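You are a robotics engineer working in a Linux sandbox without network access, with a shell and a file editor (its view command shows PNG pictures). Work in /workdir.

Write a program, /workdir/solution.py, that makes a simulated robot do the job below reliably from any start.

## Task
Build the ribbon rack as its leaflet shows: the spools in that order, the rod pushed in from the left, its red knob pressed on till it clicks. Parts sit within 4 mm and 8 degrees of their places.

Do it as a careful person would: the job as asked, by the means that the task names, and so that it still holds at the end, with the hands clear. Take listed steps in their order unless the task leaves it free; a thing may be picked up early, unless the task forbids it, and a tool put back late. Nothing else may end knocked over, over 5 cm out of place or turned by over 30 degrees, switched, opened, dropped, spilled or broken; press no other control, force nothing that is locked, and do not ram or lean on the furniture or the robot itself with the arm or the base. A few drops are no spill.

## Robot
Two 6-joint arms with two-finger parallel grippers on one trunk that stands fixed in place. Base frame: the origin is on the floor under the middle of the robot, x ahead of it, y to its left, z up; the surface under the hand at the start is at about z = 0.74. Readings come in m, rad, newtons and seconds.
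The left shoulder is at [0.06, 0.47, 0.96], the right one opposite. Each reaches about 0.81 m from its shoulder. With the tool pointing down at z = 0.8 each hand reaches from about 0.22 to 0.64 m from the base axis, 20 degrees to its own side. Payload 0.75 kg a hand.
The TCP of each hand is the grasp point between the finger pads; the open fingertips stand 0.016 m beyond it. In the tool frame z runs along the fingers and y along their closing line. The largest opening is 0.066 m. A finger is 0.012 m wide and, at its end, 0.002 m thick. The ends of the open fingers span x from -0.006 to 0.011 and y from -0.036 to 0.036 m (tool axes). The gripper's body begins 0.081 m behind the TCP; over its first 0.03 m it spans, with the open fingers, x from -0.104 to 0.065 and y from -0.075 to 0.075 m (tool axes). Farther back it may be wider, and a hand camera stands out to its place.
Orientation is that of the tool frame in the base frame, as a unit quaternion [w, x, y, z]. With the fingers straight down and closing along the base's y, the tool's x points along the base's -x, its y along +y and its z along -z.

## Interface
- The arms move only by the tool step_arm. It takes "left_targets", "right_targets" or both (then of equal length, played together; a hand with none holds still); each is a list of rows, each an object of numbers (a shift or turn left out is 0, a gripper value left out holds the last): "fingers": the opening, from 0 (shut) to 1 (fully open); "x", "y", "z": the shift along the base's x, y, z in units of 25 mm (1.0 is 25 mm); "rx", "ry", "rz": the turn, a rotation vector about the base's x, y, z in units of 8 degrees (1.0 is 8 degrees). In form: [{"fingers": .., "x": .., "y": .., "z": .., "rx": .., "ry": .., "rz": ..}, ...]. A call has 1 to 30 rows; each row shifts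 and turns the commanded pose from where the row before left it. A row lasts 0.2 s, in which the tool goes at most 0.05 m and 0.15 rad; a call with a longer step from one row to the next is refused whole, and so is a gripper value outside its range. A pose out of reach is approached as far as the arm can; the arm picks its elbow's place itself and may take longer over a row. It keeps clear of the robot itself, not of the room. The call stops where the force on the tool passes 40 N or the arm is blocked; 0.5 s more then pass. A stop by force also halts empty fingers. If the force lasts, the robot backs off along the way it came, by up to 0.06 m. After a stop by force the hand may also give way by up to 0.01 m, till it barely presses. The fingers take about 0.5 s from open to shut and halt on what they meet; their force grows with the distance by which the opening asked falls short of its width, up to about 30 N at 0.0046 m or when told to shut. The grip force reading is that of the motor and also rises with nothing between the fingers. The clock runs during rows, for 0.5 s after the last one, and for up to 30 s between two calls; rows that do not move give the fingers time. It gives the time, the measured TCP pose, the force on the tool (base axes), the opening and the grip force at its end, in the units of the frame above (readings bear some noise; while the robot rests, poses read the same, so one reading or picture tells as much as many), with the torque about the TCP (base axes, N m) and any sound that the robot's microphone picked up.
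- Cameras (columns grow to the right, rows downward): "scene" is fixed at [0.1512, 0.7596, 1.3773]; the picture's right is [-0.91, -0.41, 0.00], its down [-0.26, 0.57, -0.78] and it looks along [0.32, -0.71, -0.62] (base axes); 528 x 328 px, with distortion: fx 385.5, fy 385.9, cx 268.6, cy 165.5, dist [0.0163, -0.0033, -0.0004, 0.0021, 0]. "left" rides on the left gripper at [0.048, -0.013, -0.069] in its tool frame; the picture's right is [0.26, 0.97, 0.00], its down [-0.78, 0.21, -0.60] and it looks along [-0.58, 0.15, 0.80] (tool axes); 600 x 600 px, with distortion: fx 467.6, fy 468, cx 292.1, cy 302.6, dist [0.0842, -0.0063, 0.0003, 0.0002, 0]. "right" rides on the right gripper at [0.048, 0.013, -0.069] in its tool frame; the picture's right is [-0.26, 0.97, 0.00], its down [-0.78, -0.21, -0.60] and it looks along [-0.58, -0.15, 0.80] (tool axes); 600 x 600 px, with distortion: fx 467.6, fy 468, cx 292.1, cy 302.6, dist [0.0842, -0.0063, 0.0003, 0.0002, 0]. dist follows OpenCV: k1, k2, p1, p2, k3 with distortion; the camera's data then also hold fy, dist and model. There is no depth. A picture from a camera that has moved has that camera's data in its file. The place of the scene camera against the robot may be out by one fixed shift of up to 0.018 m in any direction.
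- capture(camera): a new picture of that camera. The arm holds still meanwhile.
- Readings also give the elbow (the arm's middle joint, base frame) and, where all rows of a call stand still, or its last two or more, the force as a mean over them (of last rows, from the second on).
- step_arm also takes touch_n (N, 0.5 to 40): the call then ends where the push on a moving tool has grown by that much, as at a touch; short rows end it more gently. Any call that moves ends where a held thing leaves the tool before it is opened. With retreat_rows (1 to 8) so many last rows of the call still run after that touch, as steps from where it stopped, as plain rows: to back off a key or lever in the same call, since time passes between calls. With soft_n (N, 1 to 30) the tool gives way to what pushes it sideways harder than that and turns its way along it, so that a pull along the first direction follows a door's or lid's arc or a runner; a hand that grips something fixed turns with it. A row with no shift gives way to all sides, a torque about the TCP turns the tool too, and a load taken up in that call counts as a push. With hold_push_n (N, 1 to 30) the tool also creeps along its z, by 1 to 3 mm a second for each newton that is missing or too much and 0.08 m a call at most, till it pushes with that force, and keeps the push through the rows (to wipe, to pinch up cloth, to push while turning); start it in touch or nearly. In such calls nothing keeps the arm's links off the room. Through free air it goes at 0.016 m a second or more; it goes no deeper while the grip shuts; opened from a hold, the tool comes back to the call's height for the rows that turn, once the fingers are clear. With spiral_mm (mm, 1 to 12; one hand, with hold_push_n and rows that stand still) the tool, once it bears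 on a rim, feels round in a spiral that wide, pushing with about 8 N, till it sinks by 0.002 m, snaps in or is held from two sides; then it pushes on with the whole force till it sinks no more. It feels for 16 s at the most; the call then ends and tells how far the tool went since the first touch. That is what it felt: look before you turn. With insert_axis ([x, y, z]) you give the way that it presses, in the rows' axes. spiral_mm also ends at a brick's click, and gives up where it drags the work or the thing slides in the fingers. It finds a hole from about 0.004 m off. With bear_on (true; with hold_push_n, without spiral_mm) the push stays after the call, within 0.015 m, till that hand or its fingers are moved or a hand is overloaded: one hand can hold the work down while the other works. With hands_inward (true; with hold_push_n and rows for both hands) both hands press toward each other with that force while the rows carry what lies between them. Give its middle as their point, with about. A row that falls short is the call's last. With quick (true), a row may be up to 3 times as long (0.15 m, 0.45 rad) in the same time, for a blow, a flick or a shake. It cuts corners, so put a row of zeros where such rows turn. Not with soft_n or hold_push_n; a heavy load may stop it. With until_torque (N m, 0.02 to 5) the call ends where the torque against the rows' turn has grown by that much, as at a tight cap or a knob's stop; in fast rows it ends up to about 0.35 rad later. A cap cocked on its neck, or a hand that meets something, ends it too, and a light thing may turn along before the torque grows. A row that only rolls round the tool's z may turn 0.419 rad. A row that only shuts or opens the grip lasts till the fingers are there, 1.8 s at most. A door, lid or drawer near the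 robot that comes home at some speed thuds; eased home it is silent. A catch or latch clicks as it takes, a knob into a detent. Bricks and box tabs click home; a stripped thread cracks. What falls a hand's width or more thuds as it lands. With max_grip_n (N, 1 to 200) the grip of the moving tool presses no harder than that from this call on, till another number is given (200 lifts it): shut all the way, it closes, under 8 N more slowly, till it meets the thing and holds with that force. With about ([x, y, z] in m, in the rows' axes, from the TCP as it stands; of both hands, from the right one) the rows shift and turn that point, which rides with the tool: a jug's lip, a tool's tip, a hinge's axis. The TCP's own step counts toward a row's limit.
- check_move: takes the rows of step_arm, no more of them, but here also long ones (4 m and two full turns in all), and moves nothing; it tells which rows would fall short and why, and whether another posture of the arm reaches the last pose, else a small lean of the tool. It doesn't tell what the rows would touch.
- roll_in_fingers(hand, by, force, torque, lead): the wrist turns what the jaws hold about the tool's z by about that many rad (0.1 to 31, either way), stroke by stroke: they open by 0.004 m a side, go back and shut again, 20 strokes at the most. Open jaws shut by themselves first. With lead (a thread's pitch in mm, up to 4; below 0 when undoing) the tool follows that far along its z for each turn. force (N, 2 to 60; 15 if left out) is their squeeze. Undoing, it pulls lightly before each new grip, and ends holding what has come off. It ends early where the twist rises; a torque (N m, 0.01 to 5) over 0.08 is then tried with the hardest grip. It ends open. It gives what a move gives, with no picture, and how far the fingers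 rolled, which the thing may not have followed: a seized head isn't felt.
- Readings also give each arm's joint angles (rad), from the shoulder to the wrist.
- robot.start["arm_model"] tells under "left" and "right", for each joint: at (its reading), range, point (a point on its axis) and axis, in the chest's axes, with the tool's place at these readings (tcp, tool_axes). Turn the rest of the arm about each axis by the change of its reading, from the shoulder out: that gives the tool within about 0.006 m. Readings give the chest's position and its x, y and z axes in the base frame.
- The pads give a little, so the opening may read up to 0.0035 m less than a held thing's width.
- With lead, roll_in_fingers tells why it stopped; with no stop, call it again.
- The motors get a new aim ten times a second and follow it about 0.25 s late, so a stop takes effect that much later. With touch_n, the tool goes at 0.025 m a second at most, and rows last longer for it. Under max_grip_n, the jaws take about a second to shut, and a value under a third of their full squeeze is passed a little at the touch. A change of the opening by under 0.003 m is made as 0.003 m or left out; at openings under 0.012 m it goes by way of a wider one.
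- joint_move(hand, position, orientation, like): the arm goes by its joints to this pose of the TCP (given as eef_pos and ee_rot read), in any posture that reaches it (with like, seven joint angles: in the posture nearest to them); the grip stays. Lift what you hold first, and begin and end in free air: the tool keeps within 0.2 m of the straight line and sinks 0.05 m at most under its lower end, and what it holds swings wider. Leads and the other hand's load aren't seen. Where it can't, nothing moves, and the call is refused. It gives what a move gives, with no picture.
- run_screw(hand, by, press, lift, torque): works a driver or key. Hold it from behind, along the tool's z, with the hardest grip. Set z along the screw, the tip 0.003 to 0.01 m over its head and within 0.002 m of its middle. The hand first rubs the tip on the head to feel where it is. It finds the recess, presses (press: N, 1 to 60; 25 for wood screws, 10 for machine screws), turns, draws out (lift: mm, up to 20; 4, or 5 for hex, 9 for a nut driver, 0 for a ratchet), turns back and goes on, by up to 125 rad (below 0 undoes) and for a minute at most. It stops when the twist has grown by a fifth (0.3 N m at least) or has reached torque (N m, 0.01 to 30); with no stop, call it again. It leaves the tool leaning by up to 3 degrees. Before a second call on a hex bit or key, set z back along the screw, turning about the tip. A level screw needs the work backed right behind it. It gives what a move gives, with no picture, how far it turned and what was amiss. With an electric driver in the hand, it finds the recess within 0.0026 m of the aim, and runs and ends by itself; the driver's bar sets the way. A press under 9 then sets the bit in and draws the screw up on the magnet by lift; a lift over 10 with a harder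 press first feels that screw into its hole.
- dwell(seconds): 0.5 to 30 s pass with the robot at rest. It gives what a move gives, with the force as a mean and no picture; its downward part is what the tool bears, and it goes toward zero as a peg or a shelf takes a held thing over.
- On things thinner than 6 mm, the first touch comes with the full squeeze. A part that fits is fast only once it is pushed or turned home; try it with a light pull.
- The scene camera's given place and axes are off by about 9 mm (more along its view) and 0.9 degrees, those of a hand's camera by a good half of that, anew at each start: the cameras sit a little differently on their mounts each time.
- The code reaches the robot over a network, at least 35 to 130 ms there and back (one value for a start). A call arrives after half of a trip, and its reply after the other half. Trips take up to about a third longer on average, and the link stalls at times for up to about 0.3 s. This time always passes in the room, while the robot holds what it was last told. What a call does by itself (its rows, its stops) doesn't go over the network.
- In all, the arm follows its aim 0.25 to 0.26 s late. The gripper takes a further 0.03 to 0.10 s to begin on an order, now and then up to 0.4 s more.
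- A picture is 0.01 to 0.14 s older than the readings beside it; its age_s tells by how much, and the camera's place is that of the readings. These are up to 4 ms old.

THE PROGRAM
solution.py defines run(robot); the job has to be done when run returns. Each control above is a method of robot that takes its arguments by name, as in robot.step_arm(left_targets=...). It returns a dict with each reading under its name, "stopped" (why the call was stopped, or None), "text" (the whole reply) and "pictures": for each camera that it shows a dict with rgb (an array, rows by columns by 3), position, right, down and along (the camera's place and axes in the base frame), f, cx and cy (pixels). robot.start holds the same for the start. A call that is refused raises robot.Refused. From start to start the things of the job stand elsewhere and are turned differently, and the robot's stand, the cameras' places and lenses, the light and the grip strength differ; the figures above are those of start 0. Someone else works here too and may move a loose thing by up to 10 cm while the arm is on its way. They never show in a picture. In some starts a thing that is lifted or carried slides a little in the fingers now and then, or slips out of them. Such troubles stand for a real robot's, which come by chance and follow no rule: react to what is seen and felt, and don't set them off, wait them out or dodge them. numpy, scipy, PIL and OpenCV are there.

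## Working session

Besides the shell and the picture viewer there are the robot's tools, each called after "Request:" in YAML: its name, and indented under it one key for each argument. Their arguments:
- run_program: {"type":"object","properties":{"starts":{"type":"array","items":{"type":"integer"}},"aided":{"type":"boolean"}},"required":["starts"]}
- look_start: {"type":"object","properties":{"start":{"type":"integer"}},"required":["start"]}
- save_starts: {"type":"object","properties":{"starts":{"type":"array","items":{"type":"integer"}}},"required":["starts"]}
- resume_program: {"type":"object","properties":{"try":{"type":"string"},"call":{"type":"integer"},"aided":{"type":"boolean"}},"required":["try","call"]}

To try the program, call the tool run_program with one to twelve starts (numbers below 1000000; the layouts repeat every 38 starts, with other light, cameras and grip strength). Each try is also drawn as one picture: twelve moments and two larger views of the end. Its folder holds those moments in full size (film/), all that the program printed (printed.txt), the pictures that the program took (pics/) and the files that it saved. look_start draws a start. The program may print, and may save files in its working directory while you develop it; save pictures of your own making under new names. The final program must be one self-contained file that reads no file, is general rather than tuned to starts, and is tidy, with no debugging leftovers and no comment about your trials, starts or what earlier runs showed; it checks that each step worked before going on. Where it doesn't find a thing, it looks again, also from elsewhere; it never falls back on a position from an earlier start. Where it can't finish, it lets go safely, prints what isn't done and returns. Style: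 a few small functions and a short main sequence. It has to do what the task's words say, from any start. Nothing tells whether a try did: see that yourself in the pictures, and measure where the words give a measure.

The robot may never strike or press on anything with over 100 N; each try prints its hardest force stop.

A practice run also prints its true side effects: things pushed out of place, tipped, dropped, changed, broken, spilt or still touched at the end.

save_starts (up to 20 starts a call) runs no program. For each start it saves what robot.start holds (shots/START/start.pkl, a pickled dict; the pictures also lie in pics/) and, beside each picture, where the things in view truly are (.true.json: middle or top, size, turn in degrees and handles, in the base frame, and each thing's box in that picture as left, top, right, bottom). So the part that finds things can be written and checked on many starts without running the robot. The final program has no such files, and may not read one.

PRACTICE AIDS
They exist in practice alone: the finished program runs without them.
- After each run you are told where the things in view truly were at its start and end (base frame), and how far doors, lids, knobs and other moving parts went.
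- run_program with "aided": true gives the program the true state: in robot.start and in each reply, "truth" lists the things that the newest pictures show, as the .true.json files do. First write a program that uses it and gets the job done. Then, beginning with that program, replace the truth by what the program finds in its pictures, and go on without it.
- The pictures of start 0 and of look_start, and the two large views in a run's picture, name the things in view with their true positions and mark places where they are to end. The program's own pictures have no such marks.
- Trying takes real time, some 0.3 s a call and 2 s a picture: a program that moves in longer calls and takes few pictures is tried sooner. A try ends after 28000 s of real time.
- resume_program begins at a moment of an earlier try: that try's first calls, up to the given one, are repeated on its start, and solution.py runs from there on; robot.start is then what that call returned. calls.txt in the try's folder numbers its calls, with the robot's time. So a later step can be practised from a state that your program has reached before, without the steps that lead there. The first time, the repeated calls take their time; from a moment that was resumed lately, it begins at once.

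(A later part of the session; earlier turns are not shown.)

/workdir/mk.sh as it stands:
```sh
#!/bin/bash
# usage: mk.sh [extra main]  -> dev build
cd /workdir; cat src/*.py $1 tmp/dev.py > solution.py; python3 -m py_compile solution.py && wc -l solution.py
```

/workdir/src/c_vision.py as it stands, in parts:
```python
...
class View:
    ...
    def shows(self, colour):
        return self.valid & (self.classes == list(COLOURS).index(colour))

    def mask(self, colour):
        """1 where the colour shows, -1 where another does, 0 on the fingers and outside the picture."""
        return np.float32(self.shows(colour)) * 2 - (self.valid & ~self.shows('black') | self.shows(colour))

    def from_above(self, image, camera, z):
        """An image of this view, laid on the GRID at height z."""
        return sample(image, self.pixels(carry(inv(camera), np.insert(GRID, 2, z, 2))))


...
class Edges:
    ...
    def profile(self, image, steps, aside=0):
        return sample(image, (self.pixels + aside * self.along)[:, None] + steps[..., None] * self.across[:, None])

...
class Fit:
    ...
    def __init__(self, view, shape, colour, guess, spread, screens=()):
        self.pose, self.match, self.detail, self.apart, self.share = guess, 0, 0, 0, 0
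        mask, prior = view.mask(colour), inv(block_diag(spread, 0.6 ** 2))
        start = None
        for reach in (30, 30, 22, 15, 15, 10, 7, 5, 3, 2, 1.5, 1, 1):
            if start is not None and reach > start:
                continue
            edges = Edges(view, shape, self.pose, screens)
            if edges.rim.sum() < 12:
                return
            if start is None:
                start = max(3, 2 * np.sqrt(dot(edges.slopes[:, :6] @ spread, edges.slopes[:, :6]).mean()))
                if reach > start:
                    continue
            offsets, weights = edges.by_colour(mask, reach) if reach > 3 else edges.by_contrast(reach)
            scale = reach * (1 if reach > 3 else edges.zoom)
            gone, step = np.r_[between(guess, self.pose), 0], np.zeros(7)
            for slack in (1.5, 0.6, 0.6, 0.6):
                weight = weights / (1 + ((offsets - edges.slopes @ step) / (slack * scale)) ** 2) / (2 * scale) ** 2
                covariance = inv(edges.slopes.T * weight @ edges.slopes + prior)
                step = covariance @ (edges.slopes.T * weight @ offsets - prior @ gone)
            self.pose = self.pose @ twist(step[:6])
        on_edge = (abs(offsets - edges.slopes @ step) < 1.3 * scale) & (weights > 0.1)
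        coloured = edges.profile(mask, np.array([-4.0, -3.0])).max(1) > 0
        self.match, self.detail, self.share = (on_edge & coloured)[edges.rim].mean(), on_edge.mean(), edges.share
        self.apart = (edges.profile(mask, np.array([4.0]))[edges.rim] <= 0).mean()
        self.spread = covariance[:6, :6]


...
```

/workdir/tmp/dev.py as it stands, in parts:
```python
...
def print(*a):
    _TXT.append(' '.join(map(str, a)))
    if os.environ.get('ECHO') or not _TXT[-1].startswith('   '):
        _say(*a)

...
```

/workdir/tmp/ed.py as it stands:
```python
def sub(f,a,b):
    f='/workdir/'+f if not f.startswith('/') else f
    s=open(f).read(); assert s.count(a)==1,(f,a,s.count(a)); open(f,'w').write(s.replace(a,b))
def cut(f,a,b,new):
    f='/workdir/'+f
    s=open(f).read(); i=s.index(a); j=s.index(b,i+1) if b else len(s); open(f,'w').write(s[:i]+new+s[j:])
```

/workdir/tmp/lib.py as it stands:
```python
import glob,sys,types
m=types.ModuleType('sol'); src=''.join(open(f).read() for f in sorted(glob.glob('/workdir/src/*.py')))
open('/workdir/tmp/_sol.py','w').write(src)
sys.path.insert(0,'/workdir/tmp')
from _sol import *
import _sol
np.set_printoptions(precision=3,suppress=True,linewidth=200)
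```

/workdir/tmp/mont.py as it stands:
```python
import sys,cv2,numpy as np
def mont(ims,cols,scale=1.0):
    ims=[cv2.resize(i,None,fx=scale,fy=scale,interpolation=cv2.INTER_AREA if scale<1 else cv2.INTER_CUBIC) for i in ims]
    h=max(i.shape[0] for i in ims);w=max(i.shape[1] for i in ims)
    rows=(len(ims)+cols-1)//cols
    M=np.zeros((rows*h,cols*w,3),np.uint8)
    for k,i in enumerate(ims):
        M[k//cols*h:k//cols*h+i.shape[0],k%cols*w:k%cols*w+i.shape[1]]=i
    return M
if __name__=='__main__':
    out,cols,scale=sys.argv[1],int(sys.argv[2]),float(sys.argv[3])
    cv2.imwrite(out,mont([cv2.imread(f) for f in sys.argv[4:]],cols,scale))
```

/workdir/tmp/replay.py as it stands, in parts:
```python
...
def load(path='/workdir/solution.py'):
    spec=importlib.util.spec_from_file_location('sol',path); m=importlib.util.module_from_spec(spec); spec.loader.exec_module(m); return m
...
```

View /workdir/tmp/a.png

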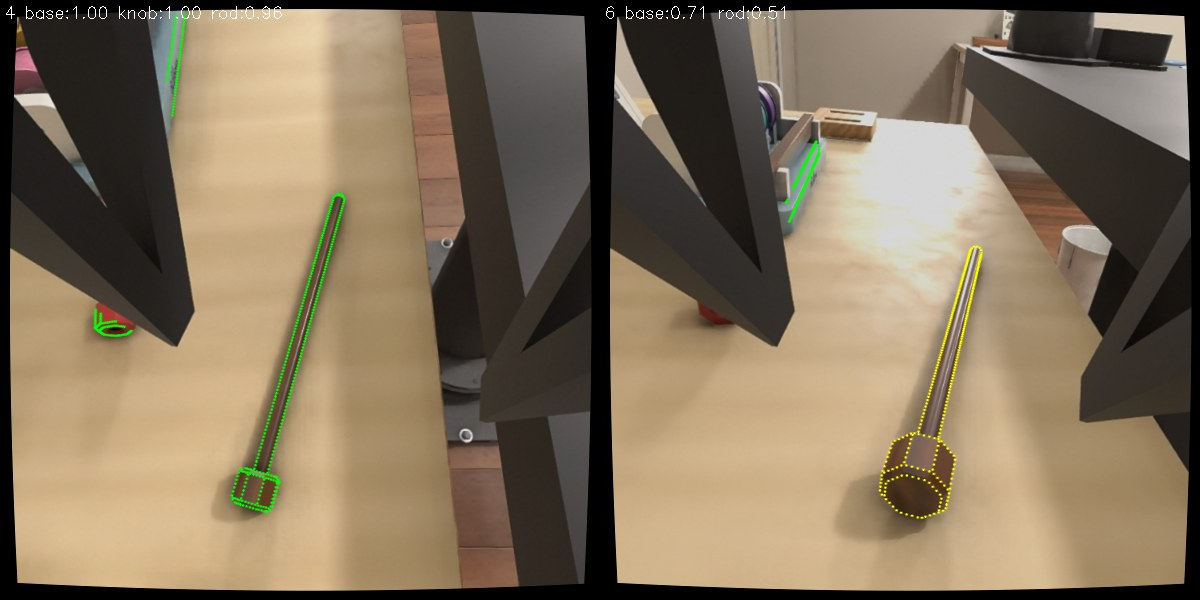

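```bash
cd /workdir; grep -n "measuring bar" runs/012_start4/log.txt | cut -c1-130 | head -40; cat tmp/cl.py
```

```text
13:   ov2 #3 r measuring bar    ok m 0.96 d 0.97 sh 0.51 step [-0.  -0.4 -0.3 -0.   0.2 -0. ] at [342.   40.7 749. ] yaw -113.8 ER
15:   ov3 #5 r measuring bar    NO m 0.41 d 0.42 sh 0.75 step [ 0.3 -0.8  0.3 -0.1  0.   0.1] at [342.2  40.6 749. ] yaw -113.6 ER
30:   ov5 #9 r measuring bar    ok m 0.92 d 0.95 sh 1.00 step [-0.  -0.  -0.  -0.   0.2  0. ] at [316.6 -20.6 749. ] yaw -113.5 ER
34:   ov6 #12 l measuring bar    ok m 0.88 d 0.94 sh 0.54 step [ 0.4  0.   0.1 -0.   0.   0.1] at [316.1 -20.2 749. ] yaw -113.3 E
40:   ov7 #14 l measuring bar    NO m 0.51 d 0.96 sh 0.39 step [ 0.5 -0.1  0.  -0.  -0.1 -0. ] at [316.  -20.2 749. ] yaw -113.3 E
46:   ov8 #16 l measuring bar    ok m 0.95 d 0.89 sh 1.00 step [ 0.5 -0.5 -0.4 -0.1  0.1 -0.1] at [316.7 -19.7 748.8] yaw -113.4 E
53:   ov9 #19 r measuring bar    NO m 0.31 d 0.96 sh 0.28 step [ 0.3 -0.2  0.5  0.1 -0.1 -0.1] at [317.1 -19.8 748.8] yaw -113.4 E
131:   ov27 #115 r measuring bar    ok m 0.86 d 0.91 sh 0.99 step [-0.  -0.  -0.2 -0.   0.1 -0. ] at [316.3 -20.  748.9] yaw -113.
142:   ov29 #119 r measuring bar    ok m 0.82 d 0.93 sh 1.00 step [-0.  -0.  -0.3 -0.   0.1  0. ] at [316.3 -20.3 748.9] yaw -113.
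148:   ov30 #121 r measuring bar    ok m 0.98 d 1.00 sh 1.00 step [ 0.  -0.  -0.1 -0.  -0.1 -0. ] at [316.  -20.3 748.9] yaw -113.
149:   leg measuring bar right 0.0 False
150:   == grasp #121 t=243 right measuring bar w 0.01 tcp [317. -19. 764.] yaw 66 tilt 15 lean 0
152:   ov31 #123 r measuring bar    ok m 0.99 d 1.00 sh 0.64 step [-0.7  0.4 -0.1  0.   0.1  0.1] at [316.3 -21.1 748.9] yaw -113.
154:   ov32 #125 r measuring bar    ok m 0.96 d 0.97 sh 0.66 step [ 0.2 -0.6 -0.3 -0.   0.2  0. ] at [316.2 -20.6 748.9] yaw -113.
158:   == put #135 t=264 right measuring bar tcp [406.  -5. 791.] yaw 90 tilt 15 lean 0
160:   ov33 #137 r measuring bar    NO m 0.52 d 1.00 sh 0.36 step [ 0.2 -0.1 -1.7  0.7  0.7 -0. ] at [405.9  -3.7 843.8] yaw -89.7
163:   ov34 #142 r measuring bar    NO m 0.54 d 0.88 sh 0.36 step [ 0.2 -0.1 -2.1  0.4  0.4  0.1] at [405.5  -7.  792. ] yaw -90.0
167:   ov35 #152 r measuring bar    ok m 0.93 d 0.93 sh 0.58 step [ 1.1 -0.4 -0.6 -0.4 -1.9 -0.1] at [407.1  -6.8 776. ] yaw 89.9 
168:measuring bar [ 1.  -0.4 -0.6 -0.4 -1.9 -0.1]
186:   ov39 #170 r measuring bar    ok m 0.89 d 0.95 sh 0.51 step [ 0.1 -0.4 -0.7  0.6 -0.2 -0. ] at [406.8  -7.6 775.3] yaw 89.8 
191:   ov40 #175 r measuring bar    NO m 0.51 d 0.99 sh 0.65 step [ 0.1  0.2  0.2 -0.1 -0.5 -0.1] at [406.9  -7.7 775.4] yaw 89.8 
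221:   ov47 #214 r measuring bar    NO m 0.49 d 0.86 sh 0.23 step [-0.1  0.2  0.  -0.   0.1 -0. ] at [406.6  -7.6 775.2] yaw 89.8 
288:   ov62 #295 r measuring bar    NO m 0.40 d 1.00 sh 0.23 step [-0.2 -0.2  0.1 -0.   0.4  0. ] at [406.6  -7.4 775.2] yaw 89.9 
296:   ov63 #300 r measuring bar    NO m 0.56 d 0.88 sh 0.07 step [-0.2 -0.1  0.3 -0.  -0.  -0. ] at [406.6  -7.3 775.2] yaw 89.9 
from lib import *
import pickle
from mont import mont
PAL=np.array([(150,200,220),(40,130,230),(20,50,110),(255,255,255),(0,0,0),(230,180,120),(130,130,0),(160,40,110),(200,150,255),(0,220,255),(0,0,220)],np.uint8)
def pair(p):
    v=View(p); return [v.rgb[::-1,::-1,::-1],PAL[v.classes][::-1,::-1]]
if __name__=='__main__':
    import sys
    from replay import dec
    ims=[]
    if sys.argv[1]=='shots':
        for s,h in eval(sys.argv[2]): ims+=pair(pickle.load(open(f'/workdir/shots/{s}/start.pkl','rb'))['pictures'][h])
    else:
        L=pickle.load(open(sys.argv[1]+'/log.pkl','rb'))
        for i in eval(sys.argv[2]): ims+=pair(list(dec(L[i][2])['pictures'].values())[0])
    cv2.imwrite('/workdir/tmp/b.png',mont(ims,4,float(sys.argv[3]) if len(sys.argv)>3 else 0.65))
```

```bash
cd /workdir; PYTHONPATH=tmp python3 tmp/cl.py runs/012_start4 "[14,137,142,175]" 0.6
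```

```text
Traceback (most recent call last):
  File "/workdir/tmp/cl.py", line 1, in <module>
    from lib import *
  File "/workdir/tmp/lib.py", line 5, in <module>
    from _sol import *
  File "/workdir/tmp/_sol.py", line 10, in <module>
    import cv2
ModuleNotFoundError: No module named 'cv2'
```

View /workdir/tmp/b.png

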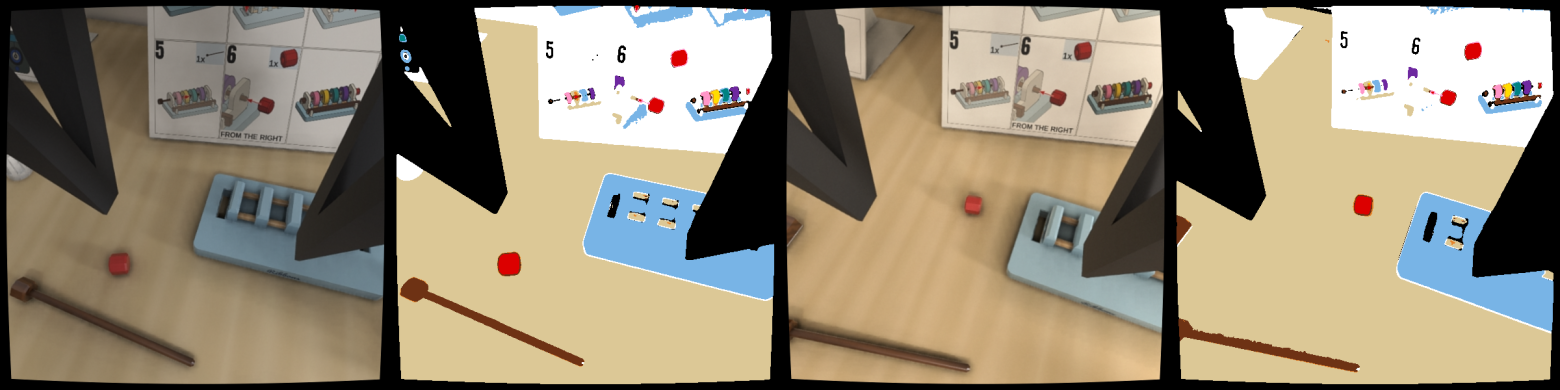

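```bash
cd /workdir; python3 tmp/cl.py runs/012_start4 "[14,137,142,175]" 0.6
```

```text
(no output)
```

View /workdir/tmp/b.png

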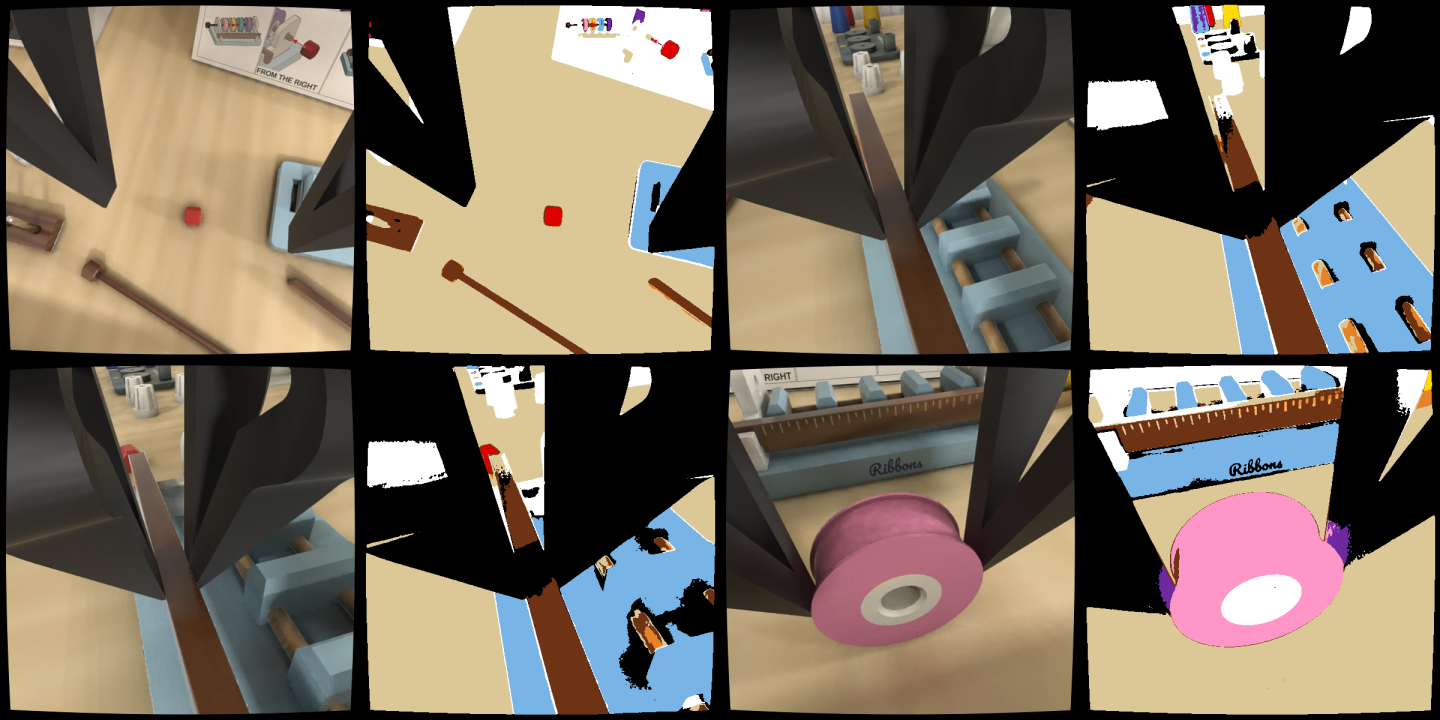

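```bash
cd /workdir; python3 - <<'EOF'
import json,cv2,sys,numpy as np
sys.path.insert(0,'tmp')
from mont import mont
ims=[]
for s in (0,1,2,21,31,34,36,37,4,10,17,20,24,35):
    for c in ('left','right'):
        for t in json.load(open(f'shots/{s}/pics/000_{c}.true.json'))['things']:
            if t['name']=='measuring bar':
                b=t['box']; 
                if (b[2]-b[0])*(b[3]-b[1])<3000: continue
                im=cv2.imread(f'shots/{s}/pics/000_{c}.png')
                cx,cy=(b[0]+b[2])//2,(b[1]+b[3])//2
                im=cv2.getRectSubPix(im,(200,130),(float(cx),float(cy)))[::-1,::-1]
                im=cv2.resize(np.clip(im*1.4,0,255).astype(np.uint8),None,fx=2,fy=2,interpolation=cv2.INTER_CUBIC)
                cv2.putText(im,f'{s}{c[0]} {t["yaw"]}',(4,18),0,.6,(255,255,255),2)
                ims.append(im)
print(len(ims))
cv2.imwrite('tmp/a.png',mont(ims[:16],4,0.9))
EOF
```

```text
Traceback (most recent call last):
  File "<stdin>", line 9, in <module>
KeyError: 'box'
```

View /workdir/tmp/a.png

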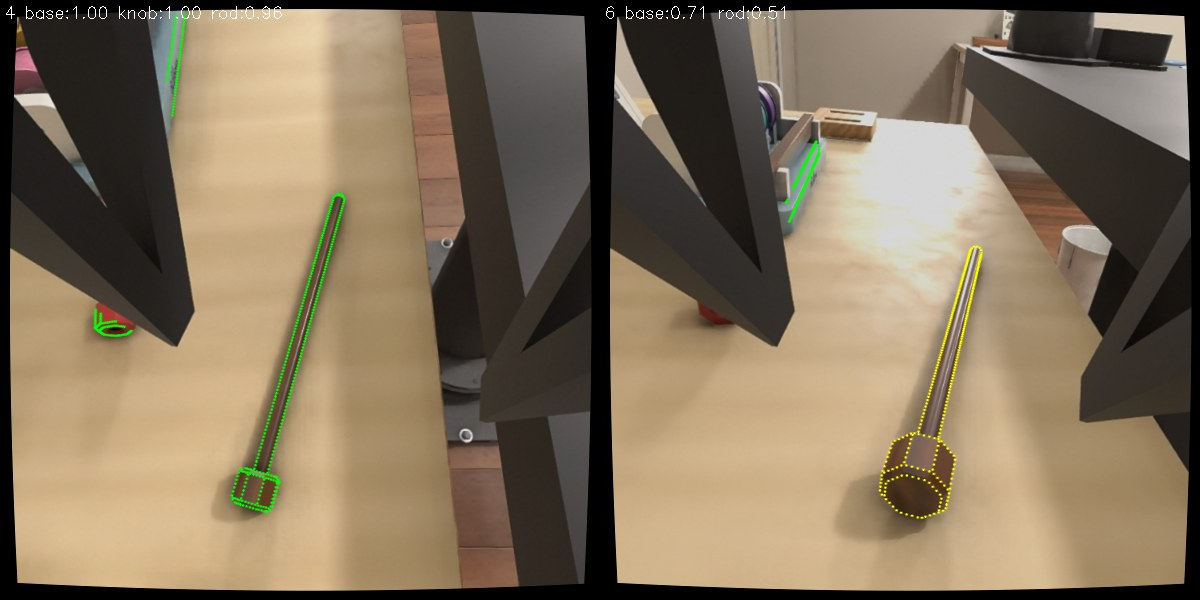

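```bash
cd /workdir; python3 - <<'EOF'
import json,cv2,sys,numpy as np
sys.path.insert(0,'tmp')
from mont import mont
ims=[]
J=json.load(open(f'shots/0/pics/000_left.true.json')); print(J.keys()); print([t for t in J['things'] if t['name']=='measuring bar'])
for s in (0,1,2,21,31,34,36,37,4,10,17,20,24,35):
    for c in ('left','right'):
        for t in json.load(open(f'shots/{s}/pics/000_{c}.true.json'))['things']:
            if t['name']=='measuring bar':
                b=[v for k,v in t.items() if 'box' in k][0]
                if (b[2]-b[0])*(b[3]-b[1])<3000: continue
                im=cv2.imread(f'shots/{s}/pics/000_{c}.png')
                cx,cy=(b[0]+b[2])//2,(b[1]+b[3])//2
                im=cv2.getRectSubPix(im,(200,130),(float(cx),float(cy)))[::-1,::-1]
                im=cv2.resize(np.clip(im*1.4,0,255).astype(np.uint8),None,fx=2,fy=2,interpolation=cv2.INTER_CUBIC)
                cv2.putText(im,f'{s}{c[0]} {t["yaw"]}',(4,18),0,.6,(255,255,255),2)
                ims.append(im)
print(len(ims))
cv2.imwrite('tmp/a.png',mont(ims[:16],4,0.9))
EOF
```

```text
dict_keys(['time_s', 'things'])
[{'name': 'measuring bar', 'centre': [0.37, 0.05, 0.749], 'size': [0.2, 0.01, 0.018], 'yaw': 111.0, 'tilt': 0, 'foot_top_z': [0.74, 0.758], 'box': [-16, 22, 308, 83]}]Traceback (most recent call last):
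  File "<stdin>", line 10, in <module>
IndexError: list index out of range
```

```bash
cd /workdir; python3 - <<'EOF'
import json,cv2,sys,numpy as np
sys.path.insert(0,'tmp')
from mont import mont
ims=[]
for s in (0,1,2,21,31,34,36,37,4,10,17,20,24,35):
    for c in ('left','right'):
        for t in json.load(open(f'shots/{s}/pics/000_{c}.true.json'))['things']:
            if t['name']=='measuring bar' and 'box' in t:
                b=np.clip(t['box'],0,600)
                if (b[2]-b[0])*(b[3]-b[1])<3000: continue
                im=cv2.imread(f'shots/{s}/pics/000_{c}.png')
                cx,cy=(b[0]+b[2])//2,(b[1]+b[3])//2
                im=cv2.getRectSubPix(im,(200,130),(float(cx),float(cy)))[::-1,::-1]
                im=cv2.resize(np.clip(im*1.4,0,255).astype(np.uint8),None,fx=2,fy=2,interpolation=cv2.INTER_CUBIC)
                cv2.putText(im,f'{s}{c[0]} {t["yaw"]}',(4,18),0,.6,(255,255,255),2)
                ims.append(im)
print(len(ims))
cv2.imwrite('tmp/a.png',mont(ims[:16],4,0.9))
EOF
```

```text
15
```

View /workdir/tmp/a.png

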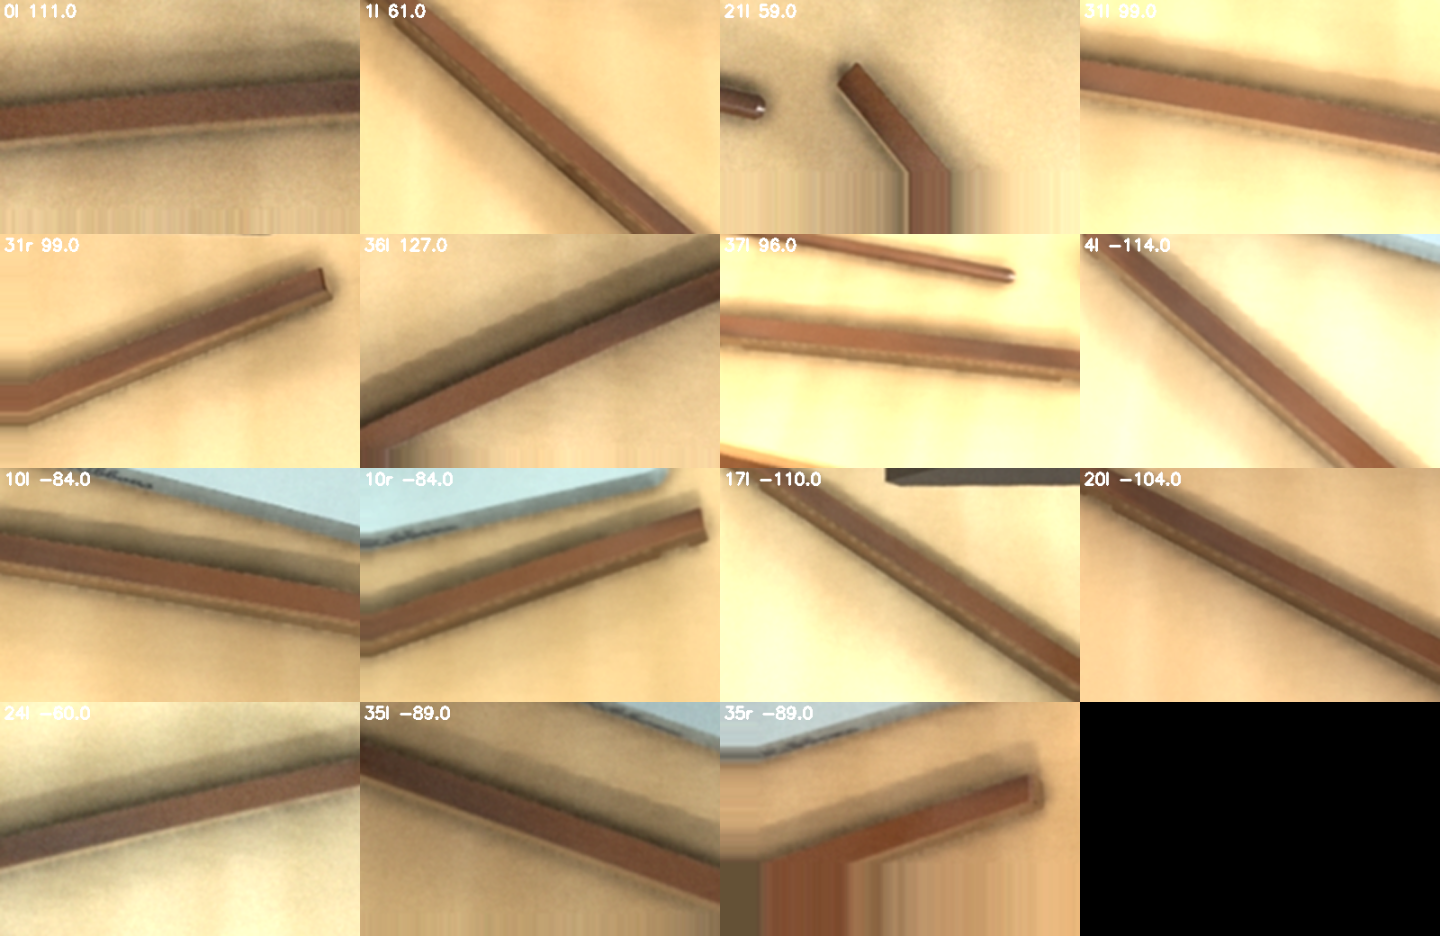

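```bash
cd /workdir; python3 - <<'EOF'
import sys; sys.path.insert(0,'tmp')
from ed import *
cut('src/c_vision.py','        """1 where the colour shows','    def from_above','''        """1 where the colour shows, -1 where another does, 0 on fingers, in deep shade, on gloss and outside."""
        unclear = ~self.valid | self.shows('black') | self.shows('white') & (colour == 'brown')
        return np.float32(np.where(self.shows(colour), 1, unclear - 1.0))

''')
cut('src/c_vision.py',"        coloured = edges.profile","        self.apart =",'''        inside = edges.profile(mask, np.array([-4.0, -3.0])).max(1)[edges.rim]
        self.match = (on_edge[edges.rim] & (inside >= 0)).mean() * min(1, 3 * (inside > 0).mean())
        self.detail, self.share = on_edge.mean(), edges.share
''')
EOF
./mk.sh tmp/main_r.py
```

```text
1376 solution.py
```

Request:
resume_program:
  try: "runs/012_start4"
  call: 310
  aided: true

```text
start 4: the program ran to its end; ended at 648 s after 81 calls; force stops 0; side effects: none; picture: runs/015_start4/film.png
truly, at the start (base frame, m): end plate middle [0.36, -0.213, 0.779], turned -92.0 degrees; end plate middle [0.358, -0.261, 0.779], turned -92.0 degrees; measuring bar middle [0.313, -0.019, 0.749], turned -114.0 degrees; ribbon spool middle [0.493, -0.257, 0.771], turned -170.0 degrees; ribbon spool middle [0.48, -0.186, 0.771], turned -170.0 degrees; ribbon spool middle [0.499, -0.292, 0.771], turned -170.0 degrees; ribbon spool middle [0.487, -0.221, 0.771], turned -170.0 degrees; ribbon rod middle [0.281, 0.213, 0.748], turned 76.0 degrees; rod knob middle [0.401, 0.202, 0.751], turned 170.0 degrees; slotted holder middle [0.378, -0.237, 0.75], turned -92.0 degrees; card reel holder middle [0.49, -0.239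, 0.751], turned -80.0 degrees; ribbon rack base middle [0.443, -0.005, 0.762], turned -90.0 degrees; spool pin middle [0.335, 0.39, 0.781], turned 0.0 degrees
truly, at the end (base frame, m): end plate middle [0.436, 0.08, 0.779], turned -90.0 degrees; end plate middle [0.437, -0.09, 0.779], turned -90.0 degrees; measuring bar middle [0.403, -0.005, 0.776], turned -90.0 degrees; ribbon spool middle [0.455, 0.049, 0.791], turned -180.0 degrees; ribbon spool middle [0.455, 0.013, 0.791], turned 0.0 degrees; ribbon spool middle [0.455, -0.023, 0.791], turned 0.0 degrees; ribbon spool middle [0.455, -0.059, 0.791], turned 0.0 degrees; ribbon rod middle [0.455, -0.002, 0.791], turned 0.0 degrees; rod knob middle [0.338, 0.018, 0.751], turned 161.0 degrees; ribbon rack base middle [0.443, -0.005, 0.762], turned -90.0 degrees; slotted holder middle [0.378, -0.238, 0.75], turned -92.0 degrees; card reel holder middle [0.488, -0.241, 0.751], turned -79.0 degrees; spool pin middle [0.335, 0.39, 0.781], turned 0.0 degrees; cone holder middle [0.445, 0.385, 0.76], turned 0.0 degrees; ribbon rack leaflet middle [0.718, 0.044, 0.873], turned -102.0 degrees; spool pin middle [0.335, 0.43, 0.781], turned 0.0 degrees
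leg left 4.3 False
entry [ -0.7 199.7  -0.3  -0.    0.   -0.3]
175 [ -1.2 176.    0.7  -0.1   0.2   0.3] at [445.7  -6.2 761.5] yaw 89.9 ERR [ 2.7 -1.2 -0.5] (yaw -90.0 tilt 0)
140 [ -0.9 140.2   0.3   2.1   0.1   0.4] at [445.6  -6.5 761.5] yaw 89.9 ERR [ 2.6 -1.5 -0.5] (yaw -90.0 tilt 0)
105 [ -0.5 108.1  -1.7   0.9  -0.1   0. ] at [445.3  -7.1 761.5] yaw 90.0 ERR [ 2.3 -2.1 -0.5] (yaw -90.0 tilt 0)
70 [-0.4 71.7  0.8  1.5  0.1 -0. ] at [445.1  -8.1 761.5] yaw 90.0 ERR [ 2.1 -3.1 -0.5] (yaw -90.0 tilt 0)
35 [-0.5 33.1 -0.2 -2.2  0.3 -0.4] at [444.9  -6.3 761.5] yaw 90.0 ERR [ 1.9 -1.3 -0.5] (yaw -90.0 tilt 0)
10 [-0.8  7.8  1.5 -1.2  0.   0.2] at [444.9  -5.9 761.5] yaw 89.9 ERR [ 1.9 -0.9 -0.5] (yaw -90.0 tilt 0)
-1 [ 0.3  1.2  1.1 -1.  -0.2 -0.1] at [444.9  -5.9 761.5] yaw 89.9 ERR [ 1.9 -0.9 -0.5] (yaw -90.0 tilt 0)
leg left 5.2 True
leg right 2.0 False
calls 82 clock 647.7 real 199 cpu 14
```

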